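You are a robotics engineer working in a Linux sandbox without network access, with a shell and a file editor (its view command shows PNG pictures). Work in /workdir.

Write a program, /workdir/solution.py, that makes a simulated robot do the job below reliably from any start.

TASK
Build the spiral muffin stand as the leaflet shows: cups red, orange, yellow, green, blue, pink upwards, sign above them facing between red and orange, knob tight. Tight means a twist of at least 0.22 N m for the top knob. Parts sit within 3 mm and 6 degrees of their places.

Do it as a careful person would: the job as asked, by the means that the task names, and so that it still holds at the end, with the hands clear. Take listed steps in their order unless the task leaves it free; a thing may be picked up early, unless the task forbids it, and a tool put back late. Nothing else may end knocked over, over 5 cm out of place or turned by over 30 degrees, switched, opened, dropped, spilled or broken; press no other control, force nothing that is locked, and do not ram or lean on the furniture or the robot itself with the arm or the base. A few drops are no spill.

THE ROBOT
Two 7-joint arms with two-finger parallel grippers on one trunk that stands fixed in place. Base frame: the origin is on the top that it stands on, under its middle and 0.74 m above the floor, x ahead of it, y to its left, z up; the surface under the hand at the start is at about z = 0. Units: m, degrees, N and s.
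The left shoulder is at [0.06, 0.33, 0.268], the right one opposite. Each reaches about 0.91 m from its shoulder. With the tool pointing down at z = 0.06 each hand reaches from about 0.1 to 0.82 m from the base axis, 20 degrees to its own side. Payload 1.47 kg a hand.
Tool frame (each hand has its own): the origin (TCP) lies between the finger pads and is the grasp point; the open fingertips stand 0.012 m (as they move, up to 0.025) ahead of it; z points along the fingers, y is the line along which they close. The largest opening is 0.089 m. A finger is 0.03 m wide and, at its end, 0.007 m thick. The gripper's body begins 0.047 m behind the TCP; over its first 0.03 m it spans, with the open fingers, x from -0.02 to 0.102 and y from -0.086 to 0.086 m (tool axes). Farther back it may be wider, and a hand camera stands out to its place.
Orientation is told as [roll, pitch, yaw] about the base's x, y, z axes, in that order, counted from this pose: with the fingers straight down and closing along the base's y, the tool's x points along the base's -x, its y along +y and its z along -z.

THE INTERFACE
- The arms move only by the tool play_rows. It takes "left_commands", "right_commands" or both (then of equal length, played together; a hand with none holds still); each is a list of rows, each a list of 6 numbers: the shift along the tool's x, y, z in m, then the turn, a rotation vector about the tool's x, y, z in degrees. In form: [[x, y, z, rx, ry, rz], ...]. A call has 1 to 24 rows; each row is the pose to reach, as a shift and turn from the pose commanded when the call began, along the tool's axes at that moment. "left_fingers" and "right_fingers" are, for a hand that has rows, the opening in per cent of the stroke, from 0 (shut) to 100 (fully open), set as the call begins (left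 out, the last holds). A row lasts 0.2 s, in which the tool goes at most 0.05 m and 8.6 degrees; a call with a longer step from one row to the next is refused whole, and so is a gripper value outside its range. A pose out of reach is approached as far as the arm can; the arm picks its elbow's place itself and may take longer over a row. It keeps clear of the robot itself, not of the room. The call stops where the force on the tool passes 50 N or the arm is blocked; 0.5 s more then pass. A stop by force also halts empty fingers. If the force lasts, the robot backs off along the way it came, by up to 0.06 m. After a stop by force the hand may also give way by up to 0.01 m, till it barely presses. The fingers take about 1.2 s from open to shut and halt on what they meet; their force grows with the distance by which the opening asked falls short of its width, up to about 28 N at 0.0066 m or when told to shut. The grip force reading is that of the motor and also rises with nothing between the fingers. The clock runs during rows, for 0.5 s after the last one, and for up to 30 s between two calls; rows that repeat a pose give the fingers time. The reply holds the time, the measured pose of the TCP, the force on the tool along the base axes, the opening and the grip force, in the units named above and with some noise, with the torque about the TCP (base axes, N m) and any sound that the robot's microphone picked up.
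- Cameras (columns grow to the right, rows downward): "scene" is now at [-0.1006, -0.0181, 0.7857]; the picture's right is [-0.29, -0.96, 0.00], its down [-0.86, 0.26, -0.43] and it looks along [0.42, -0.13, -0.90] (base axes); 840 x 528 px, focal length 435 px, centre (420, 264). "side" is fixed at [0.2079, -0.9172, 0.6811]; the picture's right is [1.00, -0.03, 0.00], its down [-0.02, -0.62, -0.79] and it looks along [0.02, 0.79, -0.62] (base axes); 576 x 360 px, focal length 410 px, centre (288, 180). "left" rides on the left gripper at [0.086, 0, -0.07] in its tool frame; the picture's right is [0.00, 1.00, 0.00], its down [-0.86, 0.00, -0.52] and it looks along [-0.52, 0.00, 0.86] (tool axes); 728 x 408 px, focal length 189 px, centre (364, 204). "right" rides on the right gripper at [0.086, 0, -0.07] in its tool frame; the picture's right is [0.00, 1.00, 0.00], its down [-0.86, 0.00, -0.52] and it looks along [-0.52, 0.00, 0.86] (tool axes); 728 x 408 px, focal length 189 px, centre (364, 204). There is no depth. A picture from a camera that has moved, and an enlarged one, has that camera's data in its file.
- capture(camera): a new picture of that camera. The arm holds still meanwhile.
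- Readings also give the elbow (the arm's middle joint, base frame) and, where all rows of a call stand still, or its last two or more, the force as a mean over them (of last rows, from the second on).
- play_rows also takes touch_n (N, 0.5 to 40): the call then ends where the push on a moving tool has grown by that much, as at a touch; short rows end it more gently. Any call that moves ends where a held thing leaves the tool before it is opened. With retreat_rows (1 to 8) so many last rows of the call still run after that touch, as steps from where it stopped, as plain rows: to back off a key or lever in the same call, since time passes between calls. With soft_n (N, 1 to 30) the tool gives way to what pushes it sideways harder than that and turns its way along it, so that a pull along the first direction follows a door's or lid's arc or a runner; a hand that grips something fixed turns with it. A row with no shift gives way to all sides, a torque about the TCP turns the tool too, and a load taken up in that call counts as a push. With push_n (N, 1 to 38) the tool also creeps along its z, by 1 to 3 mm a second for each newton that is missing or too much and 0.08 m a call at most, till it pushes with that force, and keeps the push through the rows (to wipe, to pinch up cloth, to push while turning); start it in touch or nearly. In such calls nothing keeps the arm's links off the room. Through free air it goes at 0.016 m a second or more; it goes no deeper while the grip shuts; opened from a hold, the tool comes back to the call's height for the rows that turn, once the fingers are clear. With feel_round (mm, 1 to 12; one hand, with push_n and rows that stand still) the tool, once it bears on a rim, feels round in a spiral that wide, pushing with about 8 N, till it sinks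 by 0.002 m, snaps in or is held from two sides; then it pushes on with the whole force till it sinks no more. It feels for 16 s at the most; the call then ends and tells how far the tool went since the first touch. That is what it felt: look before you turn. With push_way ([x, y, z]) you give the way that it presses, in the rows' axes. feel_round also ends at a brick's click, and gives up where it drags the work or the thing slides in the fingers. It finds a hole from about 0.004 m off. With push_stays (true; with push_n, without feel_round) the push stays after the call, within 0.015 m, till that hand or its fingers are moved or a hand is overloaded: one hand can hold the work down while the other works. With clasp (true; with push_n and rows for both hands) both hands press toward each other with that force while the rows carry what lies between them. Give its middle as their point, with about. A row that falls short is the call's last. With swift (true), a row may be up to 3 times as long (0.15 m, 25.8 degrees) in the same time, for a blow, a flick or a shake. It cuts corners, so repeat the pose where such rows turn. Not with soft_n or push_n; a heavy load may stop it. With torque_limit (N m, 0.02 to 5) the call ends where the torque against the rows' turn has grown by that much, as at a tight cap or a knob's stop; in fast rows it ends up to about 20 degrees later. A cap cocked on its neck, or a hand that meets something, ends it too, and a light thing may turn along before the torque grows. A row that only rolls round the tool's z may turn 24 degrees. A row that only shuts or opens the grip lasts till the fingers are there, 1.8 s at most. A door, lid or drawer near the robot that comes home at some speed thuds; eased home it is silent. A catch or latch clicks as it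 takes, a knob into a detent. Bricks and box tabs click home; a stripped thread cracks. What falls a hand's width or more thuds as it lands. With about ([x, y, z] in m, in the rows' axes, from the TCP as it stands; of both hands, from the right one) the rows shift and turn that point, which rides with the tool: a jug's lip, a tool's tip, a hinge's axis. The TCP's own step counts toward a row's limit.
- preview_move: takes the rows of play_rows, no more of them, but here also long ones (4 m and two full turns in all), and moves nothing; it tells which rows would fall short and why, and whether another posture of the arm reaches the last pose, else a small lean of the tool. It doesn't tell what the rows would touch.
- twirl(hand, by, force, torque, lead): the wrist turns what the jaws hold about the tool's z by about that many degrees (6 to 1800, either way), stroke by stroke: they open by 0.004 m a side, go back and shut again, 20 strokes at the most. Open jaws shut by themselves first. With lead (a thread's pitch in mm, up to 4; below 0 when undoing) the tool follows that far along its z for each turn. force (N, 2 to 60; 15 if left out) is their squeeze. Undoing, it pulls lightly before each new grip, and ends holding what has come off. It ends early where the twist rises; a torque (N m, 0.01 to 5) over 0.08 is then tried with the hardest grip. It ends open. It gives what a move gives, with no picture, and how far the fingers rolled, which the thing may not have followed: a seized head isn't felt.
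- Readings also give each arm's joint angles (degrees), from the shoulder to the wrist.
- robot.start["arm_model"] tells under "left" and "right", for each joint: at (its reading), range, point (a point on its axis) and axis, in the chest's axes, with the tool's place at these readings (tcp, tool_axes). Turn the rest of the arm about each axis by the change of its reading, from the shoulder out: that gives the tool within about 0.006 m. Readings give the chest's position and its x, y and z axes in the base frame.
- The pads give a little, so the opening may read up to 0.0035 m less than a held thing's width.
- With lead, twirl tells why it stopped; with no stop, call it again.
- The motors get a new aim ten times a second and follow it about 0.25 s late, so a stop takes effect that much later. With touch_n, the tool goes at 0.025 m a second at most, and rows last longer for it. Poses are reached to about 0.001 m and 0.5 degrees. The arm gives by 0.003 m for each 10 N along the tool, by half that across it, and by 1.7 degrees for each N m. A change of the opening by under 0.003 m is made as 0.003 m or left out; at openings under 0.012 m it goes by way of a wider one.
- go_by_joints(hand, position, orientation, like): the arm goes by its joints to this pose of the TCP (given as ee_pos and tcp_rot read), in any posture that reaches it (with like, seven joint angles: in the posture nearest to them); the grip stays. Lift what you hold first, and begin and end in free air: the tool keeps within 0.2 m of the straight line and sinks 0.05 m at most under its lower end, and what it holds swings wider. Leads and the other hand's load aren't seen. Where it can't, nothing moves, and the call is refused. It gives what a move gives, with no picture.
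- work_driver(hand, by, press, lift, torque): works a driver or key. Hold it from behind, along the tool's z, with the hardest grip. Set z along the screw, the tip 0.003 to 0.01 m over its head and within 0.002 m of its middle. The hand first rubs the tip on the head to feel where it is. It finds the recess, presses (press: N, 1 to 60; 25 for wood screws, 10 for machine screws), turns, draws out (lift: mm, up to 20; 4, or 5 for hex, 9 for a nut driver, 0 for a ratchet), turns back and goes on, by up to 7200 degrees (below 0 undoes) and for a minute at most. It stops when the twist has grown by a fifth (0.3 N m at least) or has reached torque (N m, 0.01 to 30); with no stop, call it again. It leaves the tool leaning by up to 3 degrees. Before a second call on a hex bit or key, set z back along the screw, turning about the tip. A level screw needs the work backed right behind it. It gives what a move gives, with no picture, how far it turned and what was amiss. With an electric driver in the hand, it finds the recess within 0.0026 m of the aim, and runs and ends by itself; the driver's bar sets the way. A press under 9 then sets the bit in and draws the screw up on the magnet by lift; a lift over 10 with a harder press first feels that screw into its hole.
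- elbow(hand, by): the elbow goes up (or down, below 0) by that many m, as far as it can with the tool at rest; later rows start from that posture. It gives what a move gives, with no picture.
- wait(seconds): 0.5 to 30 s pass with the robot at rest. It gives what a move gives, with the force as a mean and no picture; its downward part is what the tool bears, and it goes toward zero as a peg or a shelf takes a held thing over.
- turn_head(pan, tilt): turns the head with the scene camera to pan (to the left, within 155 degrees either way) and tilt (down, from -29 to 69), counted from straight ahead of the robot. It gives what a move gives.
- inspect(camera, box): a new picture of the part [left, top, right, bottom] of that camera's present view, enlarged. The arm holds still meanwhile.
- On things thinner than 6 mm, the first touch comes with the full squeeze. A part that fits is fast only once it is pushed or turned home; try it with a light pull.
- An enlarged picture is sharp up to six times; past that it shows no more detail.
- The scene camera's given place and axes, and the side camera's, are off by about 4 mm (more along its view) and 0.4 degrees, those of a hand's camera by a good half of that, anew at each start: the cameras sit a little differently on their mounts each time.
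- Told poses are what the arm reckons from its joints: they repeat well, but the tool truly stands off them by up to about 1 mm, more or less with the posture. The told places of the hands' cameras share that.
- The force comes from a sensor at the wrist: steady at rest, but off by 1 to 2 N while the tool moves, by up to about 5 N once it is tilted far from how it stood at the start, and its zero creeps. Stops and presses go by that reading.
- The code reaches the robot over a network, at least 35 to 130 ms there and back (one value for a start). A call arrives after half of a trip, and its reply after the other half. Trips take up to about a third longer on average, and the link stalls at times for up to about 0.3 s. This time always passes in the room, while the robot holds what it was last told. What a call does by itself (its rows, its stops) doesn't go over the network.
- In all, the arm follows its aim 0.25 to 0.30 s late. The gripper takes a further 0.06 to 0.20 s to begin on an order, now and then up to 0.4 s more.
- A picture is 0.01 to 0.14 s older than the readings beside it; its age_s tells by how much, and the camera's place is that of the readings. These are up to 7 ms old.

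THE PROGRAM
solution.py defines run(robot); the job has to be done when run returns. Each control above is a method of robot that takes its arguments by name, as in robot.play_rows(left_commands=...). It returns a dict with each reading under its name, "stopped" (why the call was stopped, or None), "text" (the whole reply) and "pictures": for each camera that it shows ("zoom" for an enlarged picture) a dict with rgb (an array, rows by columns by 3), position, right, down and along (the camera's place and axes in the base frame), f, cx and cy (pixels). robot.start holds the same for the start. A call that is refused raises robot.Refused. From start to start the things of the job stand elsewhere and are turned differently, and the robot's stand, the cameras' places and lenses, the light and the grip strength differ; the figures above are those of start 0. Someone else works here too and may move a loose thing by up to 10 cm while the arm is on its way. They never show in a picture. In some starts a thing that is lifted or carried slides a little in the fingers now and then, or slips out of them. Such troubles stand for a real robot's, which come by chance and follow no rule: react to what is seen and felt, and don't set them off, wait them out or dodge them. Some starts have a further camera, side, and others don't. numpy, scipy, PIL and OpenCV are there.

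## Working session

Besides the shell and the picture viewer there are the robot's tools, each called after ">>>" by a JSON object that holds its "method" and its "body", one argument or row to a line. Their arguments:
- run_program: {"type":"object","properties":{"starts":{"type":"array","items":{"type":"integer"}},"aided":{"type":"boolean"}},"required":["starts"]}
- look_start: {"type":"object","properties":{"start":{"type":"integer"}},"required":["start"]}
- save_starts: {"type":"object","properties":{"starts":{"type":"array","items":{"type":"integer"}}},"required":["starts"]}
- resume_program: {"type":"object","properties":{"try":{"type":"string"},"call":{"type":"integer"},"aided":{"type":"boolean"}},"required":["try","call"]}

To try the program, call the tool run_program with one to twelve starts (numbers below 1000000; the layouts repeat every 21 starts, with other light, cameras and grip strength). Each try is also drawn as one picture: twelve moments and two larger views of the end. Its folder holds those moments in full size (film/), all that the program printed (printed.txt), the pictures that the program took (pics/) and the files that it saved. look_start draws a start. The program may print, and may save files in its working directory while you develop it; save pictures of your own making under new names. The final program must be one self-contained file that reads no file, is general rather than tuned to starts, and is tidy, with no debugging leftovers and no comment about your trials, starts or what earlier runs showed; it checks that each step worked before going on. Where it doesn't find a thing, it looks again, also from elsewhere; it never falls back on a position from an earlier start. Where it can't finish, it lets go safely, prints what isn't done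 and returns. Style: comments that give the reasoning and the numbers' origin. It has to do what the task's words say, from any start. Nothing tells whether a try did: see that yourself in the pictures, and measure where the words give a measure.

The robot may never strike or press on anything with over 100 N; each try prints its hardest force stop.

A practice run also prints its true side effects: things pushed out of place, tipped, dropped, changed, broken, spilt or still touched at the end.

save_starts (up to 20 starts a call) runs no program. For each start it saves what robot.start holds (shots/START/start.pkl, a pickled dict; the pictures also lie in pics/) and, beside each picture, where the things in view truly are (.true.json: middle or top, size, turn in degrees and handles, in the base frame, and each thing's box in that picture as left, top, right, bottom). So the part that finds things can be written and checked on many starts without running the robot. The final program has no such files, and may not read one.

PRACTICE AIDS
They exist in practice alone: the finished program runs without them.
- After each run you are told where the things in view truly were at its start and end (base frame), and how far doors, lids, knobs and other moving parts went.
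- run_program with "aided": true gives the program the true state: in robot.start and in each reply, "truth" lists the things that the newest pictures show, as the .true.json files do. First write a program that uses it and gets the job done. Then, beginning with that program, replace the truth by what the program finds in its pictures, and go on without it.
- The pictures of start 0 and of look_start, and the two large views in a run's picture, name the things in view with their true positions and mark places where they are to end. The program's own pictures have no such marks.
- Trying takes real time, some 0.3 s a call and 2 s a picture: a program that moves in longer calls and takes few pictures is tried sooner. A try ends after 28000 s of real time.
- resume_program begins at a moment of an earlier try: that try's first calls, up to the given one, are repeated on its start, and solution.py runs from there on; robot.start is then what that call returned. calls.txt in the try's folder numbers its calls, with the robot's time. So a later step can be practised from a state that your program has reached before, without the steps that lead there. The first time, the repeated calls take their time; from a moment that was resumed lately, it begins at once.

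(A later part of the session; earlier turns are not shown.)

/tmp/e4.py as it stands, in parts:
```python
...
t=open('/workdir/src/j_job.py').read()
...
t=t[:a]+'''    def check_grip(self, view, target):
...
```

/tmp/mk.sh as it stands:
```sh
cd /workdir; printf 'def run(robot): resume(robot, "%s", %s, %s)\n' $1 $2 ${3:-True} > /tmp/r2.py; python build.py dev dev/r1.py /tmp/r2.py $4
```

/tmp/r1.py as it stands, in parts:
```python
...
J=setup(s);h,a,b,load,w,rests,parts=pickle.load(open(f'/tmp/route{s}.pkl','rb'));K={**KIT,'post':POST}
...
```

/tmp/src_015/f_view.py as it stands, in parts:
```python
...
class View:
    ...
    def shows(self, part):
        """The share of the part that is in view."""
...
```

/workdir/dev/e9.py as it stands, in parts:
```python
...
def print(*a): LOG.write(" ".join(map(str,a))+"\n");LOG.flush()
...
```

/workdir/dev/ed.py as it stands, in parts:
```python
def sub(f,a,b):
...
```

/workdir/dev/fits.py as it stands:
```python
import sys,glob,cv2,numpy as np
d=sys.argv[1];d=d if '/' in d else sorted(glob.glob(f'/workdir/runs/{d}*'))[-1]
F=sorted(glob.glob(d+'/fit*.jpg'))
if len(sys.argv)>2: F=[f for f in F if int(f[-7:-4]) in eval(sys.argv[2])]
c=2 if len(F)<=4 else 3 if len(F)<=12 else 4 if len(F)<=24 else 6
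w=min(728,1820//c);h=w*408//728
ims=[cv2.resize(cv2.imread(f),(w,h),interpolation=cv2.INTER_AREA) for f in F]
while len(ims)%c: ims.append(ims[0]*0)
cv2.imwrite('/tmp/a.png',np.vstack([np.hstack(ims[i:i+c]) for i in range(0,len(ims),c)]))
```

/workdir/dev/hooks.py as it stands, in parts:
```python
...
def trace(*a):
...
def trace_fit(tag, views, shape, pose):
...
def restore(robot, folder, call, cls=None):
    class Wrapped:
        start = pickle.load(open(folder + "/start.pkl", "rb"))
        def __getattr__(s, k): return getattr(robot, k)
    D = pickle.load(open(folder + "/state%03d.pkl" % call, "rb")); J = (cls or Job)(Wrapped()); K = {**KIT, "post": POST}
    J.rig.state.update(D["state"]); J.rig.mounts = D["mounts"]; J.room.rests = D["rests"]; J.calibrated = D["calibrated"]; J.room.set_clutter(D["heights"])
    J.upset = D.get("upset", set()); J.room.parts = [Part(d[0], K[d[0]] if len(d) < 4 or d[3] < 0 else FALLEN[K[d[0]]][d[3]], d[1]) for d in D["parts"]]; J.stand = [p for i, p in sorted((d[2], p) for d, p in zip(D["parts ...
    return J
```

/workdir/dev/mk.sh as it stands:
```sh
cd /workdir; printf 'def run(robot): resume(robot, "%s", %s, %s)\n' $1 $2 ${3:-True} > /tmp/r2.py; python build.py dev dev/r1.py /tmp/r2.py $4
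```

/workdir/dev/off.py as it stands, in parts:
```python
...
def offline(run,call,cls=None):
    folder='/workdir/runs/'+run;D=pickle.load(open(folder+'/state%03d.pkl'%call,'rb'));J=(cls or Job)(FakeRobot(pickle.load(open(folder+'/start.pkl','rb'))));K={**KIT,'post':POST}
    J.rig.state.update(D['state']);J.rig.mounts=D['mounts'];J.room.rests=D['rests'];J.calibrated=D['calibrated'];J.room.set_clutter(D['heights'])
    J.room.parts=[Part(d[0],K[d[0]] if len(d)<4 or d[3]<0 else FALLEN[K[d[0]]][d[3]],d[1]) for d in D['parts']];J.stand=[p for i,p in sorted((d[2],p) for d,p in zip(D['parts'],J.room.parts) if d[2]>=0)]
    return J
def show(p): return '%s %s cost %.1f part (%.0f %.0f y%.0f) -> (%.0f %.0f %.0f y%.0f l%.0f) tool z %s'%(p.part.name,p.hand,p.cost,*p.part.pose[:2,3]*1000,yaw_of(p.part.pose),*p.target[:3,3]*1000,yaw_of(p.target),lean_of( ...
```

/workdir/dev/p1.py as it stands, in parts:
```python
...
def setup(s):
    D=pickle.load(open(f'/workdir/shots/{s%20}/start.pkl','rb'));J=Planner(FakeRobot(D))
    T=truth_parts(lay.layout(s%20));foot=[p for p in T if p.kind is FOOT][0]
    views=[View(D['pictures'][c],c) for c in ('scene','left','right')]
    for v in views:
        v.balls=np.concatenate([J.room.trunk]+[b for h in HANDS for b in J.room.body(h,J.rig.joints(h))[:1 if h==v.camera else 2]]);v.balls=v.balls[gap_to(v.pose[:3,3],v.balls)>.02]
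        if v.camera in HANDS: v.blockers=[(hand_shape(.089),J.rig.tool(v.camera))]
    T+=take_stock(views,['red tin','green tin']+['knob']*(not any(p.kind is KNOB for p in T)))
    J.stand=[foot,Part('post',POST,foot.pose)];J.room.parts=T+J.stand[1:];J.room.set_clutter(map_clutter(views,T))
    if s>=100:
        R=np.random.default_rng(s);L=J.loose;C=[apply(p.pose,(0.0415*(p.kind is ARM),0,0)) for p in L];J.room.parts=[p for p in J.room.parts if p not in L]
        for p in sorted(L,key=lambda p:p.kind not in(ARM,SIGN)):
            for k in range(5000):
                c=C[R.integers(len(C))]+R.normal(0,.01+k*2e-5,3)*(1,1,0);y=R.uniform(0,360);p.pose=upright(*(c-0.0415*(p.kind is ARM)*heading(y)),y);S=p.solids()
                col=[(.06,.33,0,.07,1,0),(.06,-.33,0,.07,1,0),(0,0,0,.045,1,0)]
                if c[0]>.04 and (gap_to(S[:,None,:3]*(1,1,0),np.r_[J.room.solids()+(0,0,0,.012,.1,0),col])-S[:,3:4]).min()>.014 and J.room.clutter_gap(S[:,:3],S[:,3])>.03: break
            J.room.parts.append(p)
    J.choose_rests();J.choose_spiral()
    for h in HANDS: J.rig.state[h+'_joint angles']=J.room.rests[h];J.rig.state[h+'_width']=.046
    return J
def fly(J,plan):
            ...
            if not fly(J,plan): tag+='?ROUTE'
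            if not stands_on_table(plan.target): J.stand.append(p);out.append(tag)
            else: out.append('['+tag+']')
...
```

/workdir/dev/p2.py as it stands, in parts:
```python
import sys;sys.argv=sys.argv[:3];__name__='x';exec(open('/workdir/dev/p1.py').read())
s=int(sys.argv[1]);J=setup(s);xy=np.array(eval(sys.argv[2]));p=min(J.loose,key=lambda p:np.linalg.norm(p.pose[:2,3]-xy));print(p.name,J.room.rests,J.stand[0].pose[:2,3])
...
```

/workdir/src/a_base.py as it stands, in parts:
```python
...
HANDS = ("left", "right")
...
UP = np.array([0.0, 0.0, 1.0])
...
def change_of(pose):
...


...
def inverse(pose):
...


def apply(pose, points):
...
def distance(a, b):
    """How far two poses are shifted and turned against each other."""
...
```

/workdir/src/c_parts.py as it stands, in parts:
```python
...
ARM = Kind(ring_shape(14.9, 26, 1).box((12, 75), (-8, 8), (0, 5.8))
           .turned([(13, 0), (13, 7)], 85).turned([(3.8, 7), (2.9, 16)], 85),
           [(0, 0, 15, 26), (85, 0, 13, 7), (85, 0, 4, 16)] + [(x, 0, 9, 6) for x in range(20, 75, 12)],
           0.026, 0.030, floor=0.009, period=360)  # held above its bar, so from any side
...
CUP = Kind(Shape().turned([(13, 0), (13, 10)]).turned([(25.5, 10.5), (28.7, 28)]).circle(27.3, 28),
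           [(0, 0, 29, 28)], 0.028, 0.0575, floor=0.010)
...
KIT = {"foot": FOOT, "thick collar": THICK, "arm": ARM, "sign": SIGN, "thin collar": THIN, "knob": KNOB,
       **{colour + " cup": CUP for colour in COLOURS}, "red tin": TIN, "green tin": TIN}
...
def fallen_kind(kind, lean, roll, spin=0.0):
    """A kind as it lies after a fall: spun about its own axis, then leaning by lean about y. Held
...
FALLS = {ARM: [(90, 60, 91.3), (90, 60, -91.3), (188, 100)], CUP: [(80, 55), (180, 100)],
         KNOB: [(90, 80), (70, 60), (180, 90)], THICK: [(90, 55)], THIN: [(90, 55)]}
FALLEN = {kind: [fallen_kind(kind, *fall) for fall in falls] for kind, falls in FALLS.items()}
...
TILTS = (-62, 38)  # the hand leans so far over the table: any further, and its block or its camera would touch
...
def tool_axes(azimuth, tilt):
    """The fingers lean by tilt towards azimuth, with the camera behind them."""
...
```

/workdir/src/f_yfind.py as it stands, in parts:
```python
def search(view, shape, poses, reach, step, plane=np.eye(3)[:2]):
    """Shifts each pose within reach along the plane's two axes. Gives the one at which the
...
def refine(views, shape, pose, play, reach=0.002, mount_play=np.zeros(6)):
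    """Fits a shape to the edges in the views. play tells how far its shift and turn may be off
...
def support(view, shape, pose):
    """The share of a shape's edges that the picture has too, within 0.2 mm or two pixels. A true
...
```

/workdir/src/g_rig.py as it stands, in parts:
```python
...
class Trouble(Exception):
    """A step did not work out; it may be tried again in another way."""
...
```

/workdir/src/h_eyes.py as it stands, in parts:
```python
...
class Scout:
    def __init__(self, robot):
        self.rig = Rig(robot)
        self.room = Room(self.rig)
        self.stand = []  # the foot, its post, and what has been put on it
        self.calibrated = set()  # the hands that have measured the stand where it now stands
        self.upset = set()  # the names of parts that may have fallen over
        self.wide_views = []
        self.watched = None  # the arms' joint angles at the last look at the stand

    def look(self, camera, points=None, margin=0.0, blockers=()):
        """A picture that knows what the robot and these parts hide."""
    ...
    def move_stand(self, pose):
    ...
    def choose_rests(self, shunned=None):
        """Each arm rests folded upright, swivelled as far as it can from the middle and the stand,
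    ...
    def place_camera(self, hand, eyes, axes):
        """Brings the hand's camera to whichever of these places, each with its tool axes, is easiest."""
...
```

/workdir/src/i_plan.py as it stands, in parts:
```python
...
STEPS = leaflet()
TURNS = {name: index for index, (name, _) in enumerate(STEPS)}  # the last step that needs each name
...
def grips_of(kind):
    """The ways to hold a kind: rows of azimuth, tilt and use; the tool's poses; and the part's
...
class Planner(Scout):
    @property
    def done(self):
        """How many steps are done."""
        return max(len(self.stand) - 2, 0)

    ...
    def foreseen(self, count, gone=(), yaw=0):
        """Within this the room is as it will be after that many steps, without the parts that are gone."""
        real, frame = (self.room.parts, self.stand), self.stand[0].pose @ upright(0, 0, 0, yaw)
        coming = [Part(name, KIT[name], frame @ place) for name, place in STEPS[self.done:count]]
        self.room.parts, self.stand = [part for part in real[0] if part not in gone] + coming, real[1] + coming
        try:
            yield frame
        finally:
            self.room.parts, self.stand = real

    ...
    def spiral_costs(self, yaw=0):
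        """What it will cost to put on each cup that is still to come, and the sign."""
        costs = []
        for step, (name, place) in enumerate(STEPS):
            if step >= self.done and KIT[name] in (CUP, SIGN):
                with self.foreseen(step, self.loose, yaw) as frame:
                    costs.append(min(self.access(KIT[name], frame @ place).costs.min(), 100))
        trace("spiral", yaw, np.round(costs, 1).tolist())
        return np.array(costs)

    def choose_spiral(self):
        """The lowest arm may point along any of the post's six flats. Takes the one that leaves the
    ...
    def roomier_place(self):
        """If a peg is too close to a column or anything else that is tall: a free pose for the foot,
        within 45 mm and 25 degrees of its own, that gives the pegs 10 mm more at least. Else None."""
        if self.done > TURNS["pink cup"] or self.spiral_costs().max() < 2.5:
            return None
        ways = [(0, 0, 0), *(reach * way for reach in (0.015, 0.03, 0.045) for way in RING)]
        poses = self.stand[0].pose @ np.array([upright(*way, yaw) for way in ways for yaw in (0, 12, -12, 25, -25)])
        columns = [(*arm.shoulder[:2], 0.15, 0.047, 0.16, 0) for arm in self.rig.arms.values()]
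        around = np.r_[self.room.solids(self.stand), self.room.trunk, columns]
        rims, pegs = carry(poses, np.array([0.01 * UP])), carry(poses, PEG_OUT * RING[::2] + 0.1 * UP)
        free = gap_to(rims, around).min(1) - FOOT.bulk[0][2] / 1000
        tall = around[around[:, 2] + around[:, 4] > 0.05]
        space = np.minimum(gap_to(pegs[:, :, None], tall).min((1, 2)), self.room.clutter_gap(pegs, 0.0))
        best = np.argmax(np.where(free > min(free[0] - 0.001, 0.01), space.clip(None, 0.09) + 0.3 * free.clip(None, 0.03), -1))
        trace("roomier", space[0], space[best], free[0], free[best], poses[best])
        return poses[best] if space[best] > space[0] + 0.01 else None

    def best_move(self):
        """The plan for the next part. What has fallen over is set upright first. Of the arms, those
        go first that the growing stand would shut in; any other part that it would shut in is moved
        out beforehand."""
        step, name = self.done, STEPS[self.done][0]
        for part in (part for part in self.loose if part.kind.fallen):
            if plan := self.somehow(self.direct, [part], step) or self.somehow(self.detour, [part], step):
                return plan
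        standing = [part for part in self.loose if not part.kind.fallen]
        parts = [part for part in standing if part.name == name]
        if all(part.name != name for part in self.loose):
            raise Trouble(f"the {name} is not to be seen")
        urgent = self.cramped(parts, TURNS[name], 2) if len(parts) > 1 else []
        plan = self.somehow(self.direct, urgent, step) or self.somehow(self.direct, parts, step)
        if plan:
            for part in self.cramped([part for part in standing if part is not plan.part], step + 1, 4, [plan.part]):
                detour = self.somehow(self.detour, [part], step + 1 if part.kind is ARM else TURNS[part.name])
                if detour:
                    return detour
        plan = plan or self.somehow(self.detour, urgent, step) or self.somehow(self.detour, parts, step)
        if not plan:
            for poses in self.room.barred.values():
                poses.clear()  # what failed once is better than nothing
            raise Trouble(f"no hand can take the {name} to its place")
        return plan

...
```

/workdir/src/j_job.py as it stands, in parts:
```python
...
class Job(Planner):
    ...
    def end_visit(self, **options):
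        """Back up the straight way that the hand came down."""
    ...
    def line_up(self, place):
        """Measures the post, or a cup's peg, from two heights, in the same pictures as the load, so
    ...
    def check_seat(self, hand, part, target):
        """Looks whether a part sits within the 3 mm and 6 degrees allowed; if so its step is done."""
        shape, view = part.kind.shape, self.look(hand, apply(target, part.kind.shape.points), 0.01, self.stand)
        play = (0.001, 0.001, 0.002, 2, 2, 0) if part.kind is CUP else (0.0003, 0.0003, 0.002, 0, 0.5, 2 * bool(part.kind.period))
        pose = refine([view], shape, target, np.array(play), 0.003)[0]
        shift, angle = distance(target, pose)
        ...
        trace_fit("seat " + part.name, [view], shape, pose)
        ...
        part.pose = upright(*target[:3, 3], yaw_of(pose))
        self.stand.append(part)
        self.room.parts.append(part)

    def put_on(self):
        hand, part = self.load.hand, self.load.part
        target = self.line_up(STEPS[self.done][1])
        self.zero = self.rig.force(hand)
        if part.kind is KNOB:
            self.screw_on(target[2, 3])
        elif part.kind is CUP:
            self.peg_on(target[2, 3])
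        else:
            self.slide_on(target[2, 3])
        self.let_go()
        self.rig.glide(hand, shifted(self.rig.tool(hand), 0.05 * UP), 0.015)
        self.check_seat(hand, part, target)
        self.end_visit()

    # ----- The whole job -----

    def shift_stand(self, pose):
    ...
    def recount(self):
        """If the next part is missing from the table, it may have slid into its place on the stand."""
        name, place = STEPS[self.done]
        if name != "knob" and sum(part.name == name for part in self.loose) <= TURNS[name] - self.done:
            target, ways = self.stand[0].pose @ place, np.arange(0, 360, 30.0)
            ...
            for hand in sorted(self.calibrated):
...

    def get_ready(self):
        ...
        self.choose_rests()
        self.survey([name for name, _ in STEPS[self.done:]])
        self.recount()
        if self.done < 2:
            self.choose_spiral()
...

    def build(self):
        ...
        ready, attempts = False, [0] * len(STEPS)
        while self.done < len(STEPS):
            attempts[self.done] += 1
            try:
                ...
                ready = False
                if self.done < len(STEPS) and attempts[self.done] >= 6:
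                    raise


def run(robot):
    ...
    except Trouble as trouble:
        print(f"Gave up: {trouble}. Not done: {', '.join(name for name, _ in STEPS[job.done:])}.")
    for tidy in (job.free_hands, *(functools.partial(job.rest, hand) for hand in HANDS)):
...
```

```bash
cd /workdir; grep -v route runs/027_start10/log.txt | awk '/PLAN orange/{f=1} f' | head -90 | cut -c1-200
```

```text
 726.0 #495 PLAN orange cup left 1.675 <395.1 436.3 0.0 y0.0 l0.0> grasp [-0.3304 -0.0885 -0.9397]
 735.8 #503 locate orange cup <396.2 436.6 0.0 y-105.0 l0.0> 0.8893 moved [-0.62 0.98 0.00 mm 0.00 0.00 0.00] 
 738.0 #505 locate orange cup <396.1 437.0 0.0 y-105.0 l0.0> 0.75 moved [-0.34 -0.19 0.00 mm 0.00 0.00 0.00] 
 743.3 #507 gripped 0.0555 27 [-1.4 -0.6 4.5] off [-0.36 0.10 -0.12 mm 0.33 -0.10 -0.19]
 758.1 #515 in hand orange cup [-0.19 -0.15 -0.27 mm 0.00 -0.05 -0.00] 0.86 0.0555 
 761.8 #517 in hand orange cup [-0.09 -0.01 0.07 mm -0.00 0.04 -0.00] 0.8367 0.0555 
 761.8 #517 line up orange cup [0.53 1.64 -0.47 mm 0.00 0.00 0.95] 0.8882 0.8372
 768.3 #521   run 0.0753 [0.1 0.6 0.1] [0.05 0 0.01] 
 769.3 #522   feel 0.0747 [0 0.4 0] [0.05 -0.03 0]
 770.4 #523   feel 0.0747 [-0.1 0.3 0] [0.05 -0.04 0]
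 771.5 #524   feel 0.0736 [0.1 0.3 0] [0.04 -0.01 0.01]
 772.5 #525   feel 0.0722 [0.1 0.4 0] [0.03 -0.01 0.01]
 773.6 #526   feel 0.0723 [0.1 0.4 0.1] [0.02 -0.01 0.01]
 774.6 #527   feel 0.07141 [0.2 0.7 1] [0.07 -0.03 -0.01]
 775.7 #528   feel 0.07091 [-0.3 1 2.5] [0.09 -0.06 -0.01]
 776.8 #529   feel 0.07101 [-0.3 0.9 2.2] [0.1 -0.07 -0.02]
 777.9 #530   feel 0.0708 [0 -0.7 2.7] [0.07 -0.03 -0.01]
 778.9 #531   feel 0.0708 [-0.3 -0.5 2.8] [0.05 -0.04 -0.01]
 781.8 #534 seat orange cup [-0.65 0.30 -0.38 mm -0.14 1.25 -0.00] 0.7819 
 784.9 #535 PLAN yellow cup left 1.272 <415.1 -118.1 0.0 y0.0 l0.0> grasp [-0.342 0 -0.9397]
 793.8 #542 locate yellow cup <414.4 -119.5 0.0 y45.0 l0.0> 0.8792 moved [-1.45 -0.55 0.00 mm 0.00 0.00 0.00] 
 796.1 #544 locate yellow cup <414.5 -119.3 0.0 y45.0 l0.0> 0.7933 moved [0.21 0.06 0.00 mm 0.00 0.00 0.00] 
 801.4 #546 gripped 0.0575 26.8 [-0.5 -0.6 0.8] off [0.38 -0.51 0.25 mm -0.04 -0.50 -0.37]
 813.1 #553 in hand yellow cup [0.18 -0.14 -0.04 mm 0.00 0.00 0.00] 0.8428 0.0575 
 816.5 #555 in hand yellow cup [0.04 -0.28 -0.39 mm 0.01 -0.02 0.00] 0.8297 0.0575 
 816.5 #555 line up yellow cup [0.13 -1.51 -1.01 mm 0.00 0.00 -0.72] 0.8822 0.895
 822.9 #559   run 0.09978 [-0.5 -0.1 -0.1] [-0.01 -0.09 -0.01] 
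 824.0 #560   feel 0.09908 [0 -0.1 0.2] [-0.02 -0.02 0.01]
 825.0 #561   feel 0.09918 [0.1 -0.2 0.1] [-0.01 -0.01 0.01]
 826.1 #562   feel 0.09788 [-0.1 -0.2 0] [0 -0.03 0]
 827.1 #563   feel 0.09698 [0 -0.1 0.6] [-0.03 -0.04 0.01]
 828.2 #564   feel 0.09698 [-0.2 -0.3 0.5] [0 -0.05 0]
 829.3 #565   feel 0.09619 [-0.2 -0.3 1.7] [0 -0.03 0]
 830.4 #566   feel 0.09589 [-0.5 0 2.6] [-0.02 0 0.01]
 831.4 #567   feel 0.09579 [-0.4 -0.2 2.5] [-0.02 0.02 0.01]
 832.5 #568   feel 0.09579 [-0.3 -0.2 2.4] [-0.01 0 0.01]
 833.5 #569   feel 0.09578 [0.6 -0.3 2.6] [-0.01 0 0.01]
 836.5 #572 seat yellow cup [-0.22 -1.29 0.16 mm 0.16 1.48 0.00] 0.7819 
 839.1 #573 PLAN green cup left 1.614 <226.6 491.6 0.0 y0.0 l0.0> grasp [-0.342 0 -0.9397]
 846.8 #580 locate green cup <225.1 492.2 0.0 y30.0 l0.0> 0.9264 moved [-1.03 1.29 0.00 mm 0.00 0.00 0.00] 
 849.4 #582 locate green cup <225.1 492.1 0.0 y30.0 l0.0> 0.8033 moved [-0.04 -0.05 0.00 mm 0.00 0.00 0.00] 
 854.6 #584 gripped 0.0575 27.5 [-0.9 -0.3 0.7] off [0.54 0.14 -0.45 mm -0.33 -0.10 0.19]
 865.0 #591 in hand green cup [0.07 -0.40 -0.19 mm 0.01 0.06 0.00] 0.9304 0.0575 
 868.7 #593 in hand green cup [0.14 -0.07 0.36 mm 0.02 -0.04 0.00] 0.8914 0.0575 
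 868.7 #593 line up green cup [0.19 -0.63 -0.71 mm 0.00 0.00 -0.42] 0.9144 0.8685
 875.3 #597   run 0.1259 [-0.5 0 -0.2] [0.02 -0.14 0.04] 
 876.3 #598   feel 0.125 [-0.6 0.1 -0.2] [0 -0.15 0.05]
 877.4 #599   feel 0.1251 [-0.5 0.1 0] [0 -0.15 0.05]
 878.5 #600   feel 0.1238 [-0.4 0.1 0] [0 -0.13 0.04]
 879.5 #601   feel 0.1231 [-0.8 0 1] [0.03 -0.1 0.03]
 880.6 #602   feel 0.1231 [-0.7 0 0.9] [0.03 -0.11 0.03]
 881.6 #603   feel 0.1229 [-0.2 0.4 0.8] [-0.02 -0.07 0.03]
 882.7 #604   feel 0.1225 [-0.1 0.3 1.9] [-0.02 -0.06 0.04]
 883.8 #605   feel 0.1223 [-0.4 0.3 2.4] [-0.04 -0.02 0.03]
 884.9 #606   feel 0.1223 [-0.3 0.4 2.4] [-0.05 -0.04 0.04]
 885.9 #607   feel 0.1223 [-0.1 0.3 2.5] [-0.03 -0.03 0.03]
 888.9 #610 seat green cup [-0.10 0.49 -0.67 mm 0.22 1.53 0.00] 0.8221 
 891.3 #611 PLAN blue cup left 1.42 <172.6 -124.4 0.0 y0.0 l0.0> grasp [-0.25 0.433 -0.866]
 897.7 #614    swing off left [31 7 10 111 9 84 35] [26 7 16 110 8 84 36]
 899.0 #618 locate blue cup <173.0 -121.7 0.0 y30.0 l0.0> 0.804 moved [1.74 2.06 0.00 mm 0.00 0.00 0.00] 
 901.6 #620 locate blue cup <173.3 -121.9 0.0 y30.0 l0.0> 0.7152 moved [0.13 -0.25 0.00 mm 0.00 0.00 0.00] 
 906.6 #622 gripped 0.0573 27.3 [-0.1 0.2 0] off [-0.25 0.05 0.17 mm 0.30 -0.20 0.00]
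 917.5 #630 in hand blue cup [0.08 -0.22 -0.17 mm -0.04 0.14 -0.00] 0.936 0.0573 
 920.9 #632 in hand blue cup [0.17 -0.03 -0.05 mm -0.01 0.25 -0.00] 0.872 0.0573 
 920.9 #632 line up blue cup [0.48 -0.76 0.37 mm 0.00 0.00 -0.54] 0.7324 0.6608
 927.2 #636   run 0.1534 [-0.1 -1 0.1] [-0.02 -0.17 0.06] 
 928.3 #637   feel 0.1536 [0 -1 0] [-0.02 -0.14 0.05]
 929.4 #638   feel 0.1526 [0.1 -0.5 0.2] [0.01 -0.16 0.04]
 930.4 #639   feel 0.1513 [0.3 -0.4 0.1] [0.01 -0.13 0.04]
 931.6 #640   feel 0.1514 [0.2 -0.4 0] [0.02 -0.13 0.03]
 932.6 #641   feel 0.1503 [0.4 -0.2 0.3] [0.01 -0.12 0.05]
 933.8 #642   feel 0.1493 [0.2 -0.4 0] [0.02 -0.11 0.04]
 934.9 #643   feel 0.1485 [0 -0.2 1.1] [0 -0.14 0.05]
 937.8 #646 seat blue cup [-0.47 -0.10 -1.67 mm 1.07 1.49 -0.00] 0.6777 
 940.1 #647 PLAN pink cup left 1.83 <302.5 506.8 0.0 y0.0 l0.0> grasp [0.2962 0.171 -0.9397]
 945.3 #652 locate pink cup <304.8 506.4 0.0 y150.0 l0.0> 0.8624 moved [-2.24 -0.77 0.00 mm 0.00 0.00 0.00] 
 947.8 #654 locate pink cup <304.6 506.3 0.0 y150.0 l0.0> 0.8567 moved [0.11 0.16 0.00 mm 0.00 0.00 0.00] 
 953.0 #656 gripped 0.0575 28 [-0.4 0.1 0.4] off [0.19 -0.08 -0.22 mm -0.03 0.00 -0.09]
 960.7 #663 in hand pink cup [-0.16 0.08 -0.11 mm 0.00 0.07 0.00] 0.8703 0.0575 
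 964.3 #665 in hand pink cup [0.12 -0.22 0.28 mm -0.00 0.01 -0.00] 0.8133 0.0575 
 964.3 #665 line up pink cup [-0.94 0.35 -1.00 mm 0.00 0.00 -0.14] 0.7518 0.7823
 970.6 #669   run 0.1779 [-0.3 -0.3 0.2] [-0.04 -0.1 0.03] 
 971.6 #670   feel 0.177 [-0.3 -0.1 0] [-0.08 -0.09 0.04]
 972.7 #671   feel 0.1771 [-0.2 -0.1 0.2] [-0.08 -0.07 0.04]
 973.8 #672   feel 0.1758 [0 -0.3 0] [-0.04 -0.05 0.03]
 974.8 #673   feel 0.1749 [0 -0.3 0.7] [-0.07 -0.07 0.04]
 975.9 #674   feel 0.1749 [0 -0.4 0.6] [-0.05 -0.06 0.04]
 977.0 #675   feel 0.1744 [-0.5 -0.1 1.9] [-0.08 -0.08 0.04]
 978.0 #676   feel 0.1746 [-0.4 -0.2 1.6] [-0.06 -0.06 0.03]
 979.1 #677   feel 0.1743 [-0.7 0 2.5] [-0.07 -0.06 0.04]
```

View /workdir/runs/027_start10/film.png

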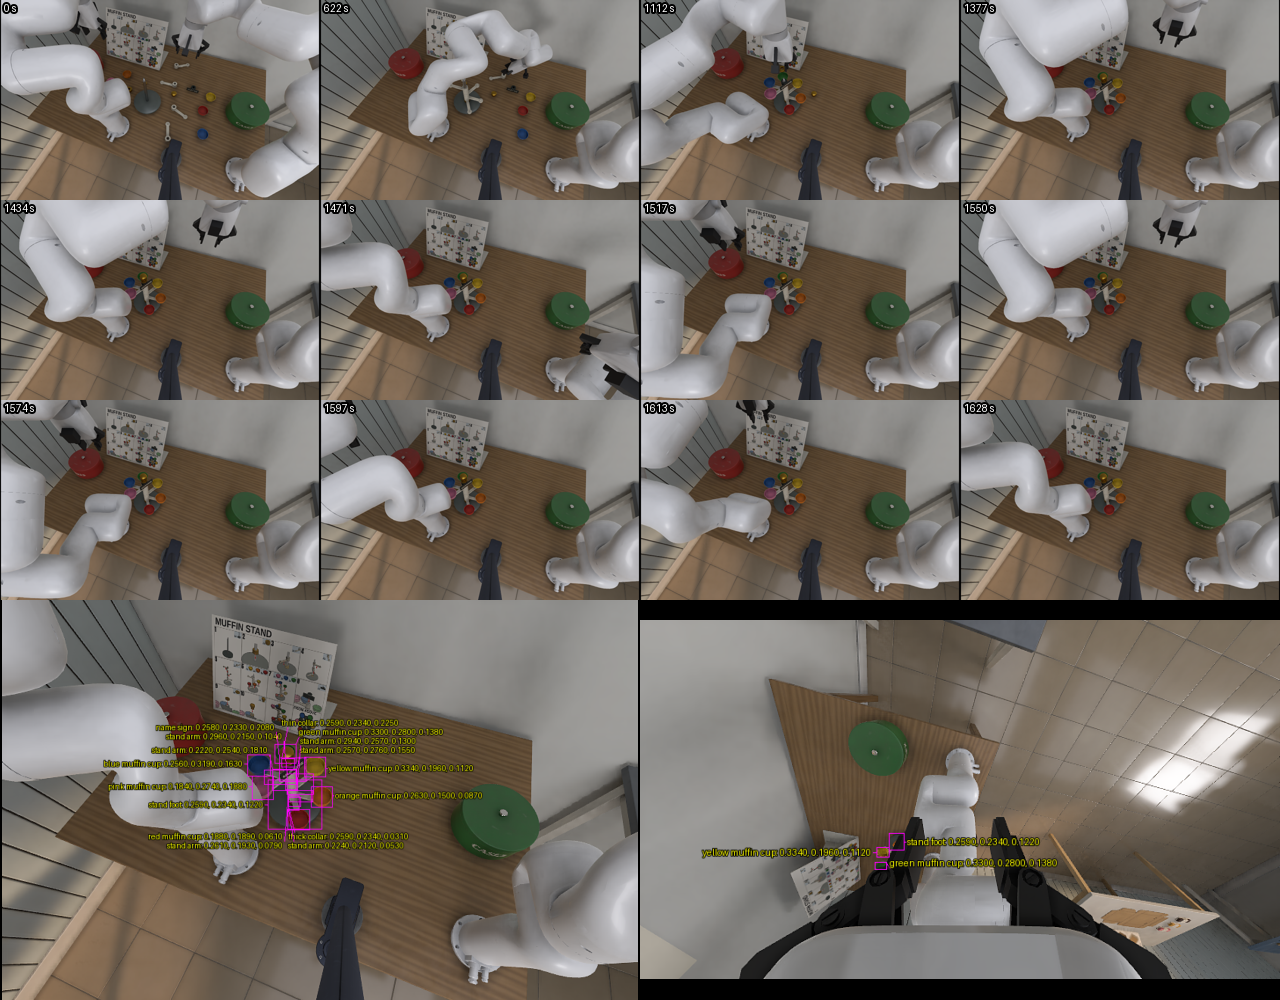

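View /workdir/runs/034_start10/film.png

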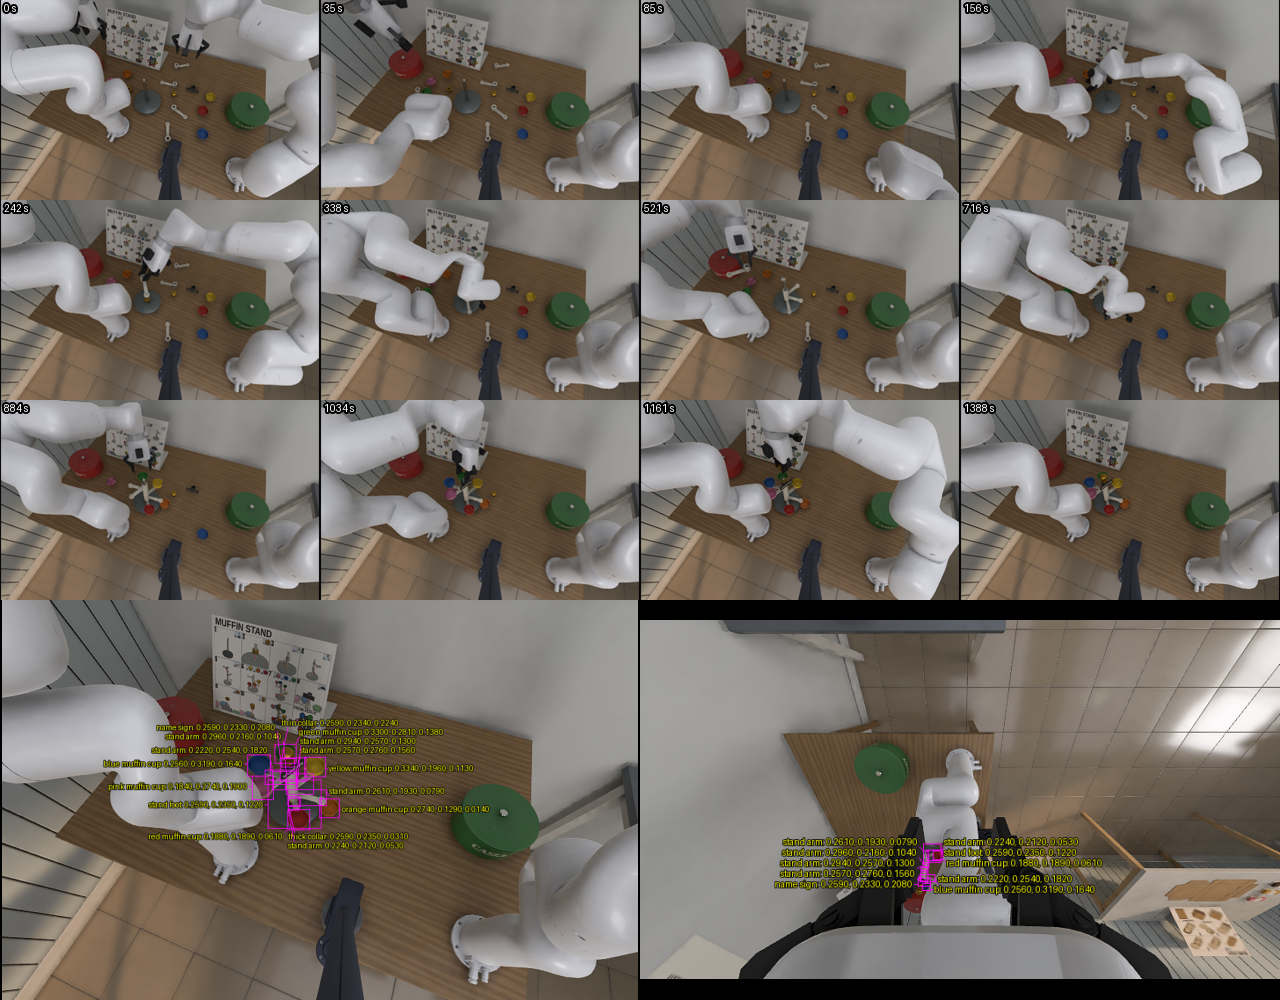

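```bash
cd /workdir; ls runs/034_start10 runs/034_start10/pics runs/034_start10/film | head -80 | tr '\n' ' '; sed -n '519,536p' runs/034_start10/calls.txt;  sed -n '519,536p' runs/027_start10/calls.txt
```

```text
runs/034_start10: calls.txt film film.png fit001.jpg fit001.pkl fit002.jpg fit002.pkl fit003.jpg fit003.pkl fit004.jpg fit004.pkl fit005.jpg fit006.jpg fit006.pkl fit007.jpg fit007.pkl log.txt pics printed.txt solution.py start.pkl state784.pkl  runs/034_start10/film: 00_0s.png 01_35s.png 02_85s.png 03_156s.png 04_242s.png 05_338s.png 06_521s.png 07_716s.png 08_884s.png 09_1034s.png 10_1161s.png 11_1388s.png  runs/034_start10/pics: 843_scene.json 843_scene.png 851_scene.json 851_scene.png 853_zoom.json 853_zoom.png 855_zoom.json 855_zoom.png 862_scene.json 862_scene.png 865_zoom.json 865_zoom.png 867_zoom.json 867_zoom.png 908_zoom.json 908_zoom.png 519 763.0 s play_rows
520 764.1 s play_rows
521 765.1 s play_rows
522 766.2 s play_rows
523 767.2 s play_rows
524 768.3 s play_rows
525 769.4 s play_rows
526 770.4 s play_rows
527 771.5 s play_rows
528 772.6 s play_rows
529 773.6 s play_rows
530 775.8 s play_rows
531 777.5 s play_rows
532 777.6 s inspect
533 780.5 s play_rows
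534 785.0 s play_rows
535 785.1 s capture
536 787.6 s go_by_joints
519 768.3 s play_rows
520 769.3 s play_rows
521 770.4 s play_rows
522 771.5 s play_rows
523 772.5 s play_rows
524 773.6 s play_rows
525 774.6 s play_rows
526 775.7 s play_rows
527 776.8 s play_rows
528 777.9 s play_rows
529 778.9 s play_rows
530 780.2 s play_rows
531 781.8 s play_rows
532 781.9 s inspect
533 784.9 s play_rows
534 789.4 s play_rows
535 789.4 s capture
536 792.0 s go_by_joints
```

```bash
cd /workdir; python dev/fits.py 034 "range(3,7)"; grep -E "calibrate|PLAN|in hand" runs/027_start10/log.txt | cut -c1-140 | awk '/calibrate/{print} /PLAN/{r=/ right /} r'
```

```text
  32.2 #32 calibrate left <258.8 233.9 0.0 y-28.3 l0.0> [871.22 962.96 950.90 mm 0.92 0.93 0.89] [-1.40 -3.05 3.52 mm 0.10 -0.31 0.21]
  70.4 #65 calibrate right <258.6 232.6 0.0 y-27.9 l0.0> [891.13 892.76 955.52 mm 0.90 0.90 0.89] [1.73 0.12 -0.21 mm -0.25 -0.10 -0.14]
 106.2 #90 PLAN thick collar right 1.56 <298.9 374.9 0.0 y0.2 l0.0> grasp [0.3078 -0.5332 -0.788]
 168.2 #115 in hand thick collar [0.11 1.38 0.17 mm 0.01 0.08 -0.00] 0.96 0.036 
 171.6 #117 in hand thick collar [-0.01 -0.09 -0.14 mm 0.01 0.02 -0.00] 0.9266 0.036 
 209.3 #141 PLAN arm right 1.634 <272.3 68.6 0.0 y-109.8 l0.0> grasp [0.2106 -0.5785 -0.788]
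 232.9 #159 in hand arm [-0.23 1.19 -0.48 mm -0.02 0.01 0.15] 0.7889 0.0295 
 236.2 #161 in hand arm [-0.00 -0.09 -0.00 mm -0.04 -0.00 0.14] 0.8021 0.0295 
1132.0 #784 PLAN knob right 1.696 <359.0 95.7 0.0 y0.0 l0.0> grasp [0 0 -1]
1167.5 #809 in hand knob [0.28 1.17 0.31 mm 0.00 0.02 -0.00] 0.7172 0.0333 
1170.7 #811 in hand knob [0.00 -0.10 0.28 mm 0.00 2.01 -0.00] 0.6655 0.0333 
```

View /tmp/a.png

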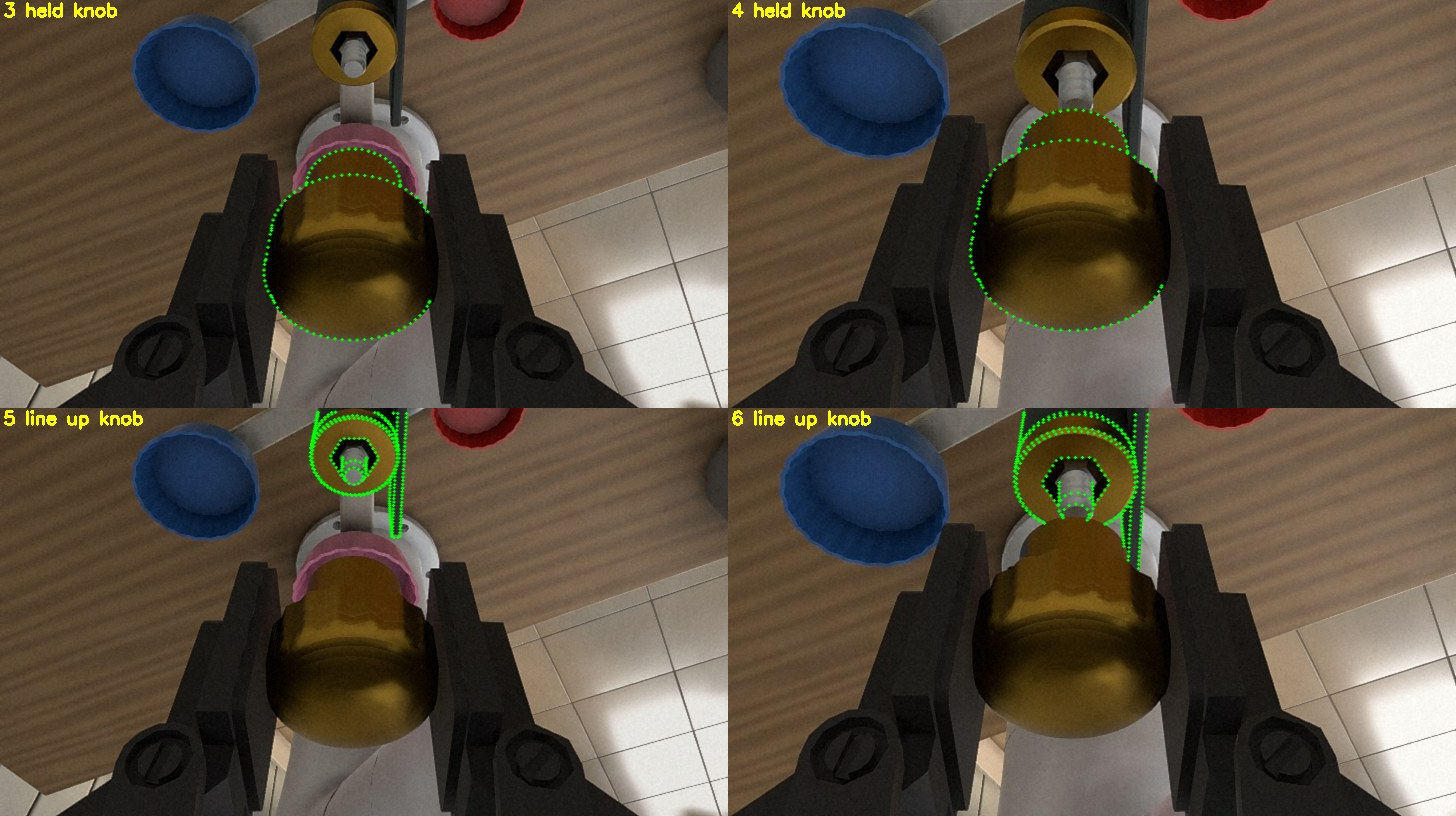

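```bash
cd /workdir; cat > /tmp/t1.py <<'E'
exec(open('/workdir/dev/off.py').read())
def valid(f):
    grips,grasps,_=grips_of(f);x,y,z=(f.tipped@grasps)[:,2,:3].T;t=np.degrees(np.arctan2(-x,-z)).round()
    ok=(np.abs(y)<.1)&(t>=TILTS[0])&(t<=TILTS[1]);return [(int(g[0]),int(g[1]),int(u)) for g,u in zip(grips[ok],t[ok])]
for r in (100,90,80): print(r,valid(fallen_kind(ARM,188,r)))
for k,fs in FALLEN.items():
    for f,spec in zip(fs,FALLS[k]): print([n for n in KIT if KIT[n] is k][0],spec,valid(f))
E
python /tmp/t1.py
```

```text
100 []
90 [(180, -62, 28)]
80 [(180, -62, 18), (180, -52, 28), (0, 18, -62)]
arm (90, 60, 91.3) [(180, -62, -2), (180, -52, 8), (180, -22, 38), (0, -2, -62), (0, 8, -52), (0, 18, -42), (0, 28, -32)]
arm (90, 60, -91.3) [(180, -62, -2), (180, -52, 8), (180, -22, 38), (0, -2, -62), (0, 8, -52), (0, 18, -42), (0, 28, -32)]
arm (188, 100) []
red cup (80, 55) [(180, -62, -7), (180, -52, 3), (180, -42, 13), (180, -32, 23), (180, -22, 33), (0, -2, -57), (0, 8, -47), (0, 18, -37), (0, 28, -27), (0, 38, -17)]
red cup (180, 100) [(180, -62, 38), (0, 38, -62)]
knob (90, 80) [(180, -62, 18), (180, -52, 28), (180, -42, 38), (0, 18, -62), (0, 28, -52), (0, 38, -42)]
knob (70, 60) [(180, -62, -2), (180, -52, 8), (180, -42, 18), (180, -32, 28), (180, -22, 38), (0, -2, -62), (0, 8, -52), (0, 18, -42), (0, 28, -32), (0, 38, -22)]
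knob (180, 90) [(180, -62, 28), (180, -52, 38), (0, 28, -62), (0, 38, -52)]
thick collar (90, 55) [(180, -62, -7), (180, -52, 3), (180, -42, 13), (180, -32, 23), (180, -22, 33), (0, -2, -57), (0, 8, -47), (0, 18, -37), (0, 28, -27), (0, 38, -17)]
thin collar (90, 55) [(180, -62, -7), (180, -52, 3), (180, -42, 13), (180, -32, 23), (180, -22, 33), (0, -2, -57), (0, 8, -47), (0, 18, -37), (0, 28, -27), (0, 38, -17)]
```

```bash
cd /workdir; cat > /tmp/e.py <<'E'
exec(open('/workdir/dev/ed.py').read())
sub('c_parts.py','(188, 100)','(188, 85)')
sub('h_eyes.py','''        self.calibrated = set()''','''        self.todo = list(range(len(STEPS)))
        self.calibrated = set()''')
sub('i_plan.py','''    def done(self):
        """How many steps are done."""
        return max(len(self.stand) - 2, 0)''','''    def step(self):
        return min(self.todo, default=len(STEPS))''')
sub('i_plan.py','''for name, place in STEPS[self.done:count]]''','''for step, (name, place) in enumerate(STEPS[:count]) if step in self.todo]''')
sub('i_plan.py','if step >= self.done and KIT','if step in self.todo and KIT')
sub('i_plan.py','if self.done > TURNS["pink cup"] or','if TURNS["sign"] not in self.todo or')
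sub('i_plan.py','step, name = self.done, STEPS[self.done][0]','step, name = self.step, STEPS[self.step][0]')
sub('j_job.py','''        self.stand.append(part)
        self.room.parts.append(part)
''','''        self.stand.append(part)
        self.room.parts.append(part)
        self.todo.remove(self.step)

    def check_cups(self):
        """Only its weight holds a cup, so all are looked over from above before the sign and at the
        end. One that is gone from its peg is to do again."""
        eye, axes = self.stand[0].pose[:3, 3] + 0.46 * UP, [tool_axes(way, -15) for way in range(0, 360, 30)]
        hand = next((hand for hand in HANDS if hand in self.calibrated and self.place_camera(hand, [eye] * len(axes), axes)), None)
        for cup in [part for part in self.stand if part.kind is CUP and hand]:
            view = self.look(hand, apply(cup.pose, CUP.shape.points), 0.01, [part for part in self.stand if part is not cup])
            pose = refine([view], CUP.shape, search(view, CUP.shape, [cup.pose], 0.004, 0.001)[1], np.array([0.001, 0.001, 0.002, 0, 0, 0]))[0]
            trace("cup", cup.name, change_of(inverse(cup.pose) @ pose), view.shows(cup), support(view, CUP.shape, pose))
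            trace_fit("cup", [view], CUP.shape, pose)
            if view.shows(cup) > 0.5 and support(view, CUP.shape, pose) < 0.35:
                self.stand.remove(cup)
                self.todo.append(TURNS[cup.name])
        if self.step < TURNS["sign"]:
            raise Trouble(f"the {STEPS[self.step][0]} is no longer on its peg")
''')
sub('j_job.py','''        self.check_seat(hand, part, target)
        self.end_visit()
''','''        self.check_seat(hand, part, target)
        self.end_visit()
        if self.step in (TURNS["sign"], len(STEPS)):
            self.check_cups()
''')
sub('j_job.py','self.line_up(STEPS[self.done][1])','self.line_up(STEPS[self.step][1])')
sub('j_job.py','name, place = STEPS[self.done]','name, place = STEPS[self.step]')
sub('j_job.py','<= TURNS[name] - self.done:','<= TURNS[name] - self.step:')
sub('j_job.py','[name for name, _ in STEPS[self.done:]]','[STEPS[step][0] for step in self.todo]')
sub('j_job.py','if self.done < 2:','if self.step < 2:')
sub('j_job.py','''        while self.done < len(STEPS):
            attempts[self.done] += 1''','''        while self.todo:
            attempts[self.step] += 1''')
sub('j_job.py','if self.done < len(STEPS) and attempts[self.done] >= 6:','if self.todo and attempts[self.step] >= 6:')
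sub('j_job.py',"', '.join(name for name, _ in STEPS[job.done:])","', '.join(STEPS[step][0] for step in sorted(job.todo))")
E
python /tmp/e.py; grep -n "\.done" src/*.py dev/hooks.py dev/off.py
python - <<'E'
for f in ('hooks','off'):
    t=open(f'/workdir/dev/{f}.py').read()
    t=t.replace("if d[2] >= 0)]\n    return J","if d[2] >= 0)]; J.todo = J.todo[len(J.stand) - 2:]\n    return J").replace("if d[2]>=0)]\n    return J","if d[2]>=0)];J.todo=J.todo[len(J.stand)-2:]\n    return J")
    assert 'J.todo' in t
    open(f'/workdir/dev/{f}.py','w').write(t)
t=open('/workdir/dev/p1.py').read().replace('J.done','J.step').replace("J.stand.append(p);","J.stand.append(p);J.todo.pop(0);")
t=t.replace("J.choose_rests();J.choose_spiral()\n","J.choose_rests();J.choose_spiral()\n    while (q:=J.roomier_place()) is not None: print(s,'shift',distance(J.stand[0].pose,q).round(3));J.move_stand(q);J.choose_rests();J.choose_spiral()\n")
open('/workdir/dev/p1.py','w').write(t)
E
sh dev/mk.sh 027_start1 627 False; sed -n 625,628p runs/027_start1/calls.txt
```

```text
2143 lines
625 877.1 s inspect
626 878.6 s go_by_joints
627 879.8 s go_by_joints
628 881.7 s go_by_joints
```

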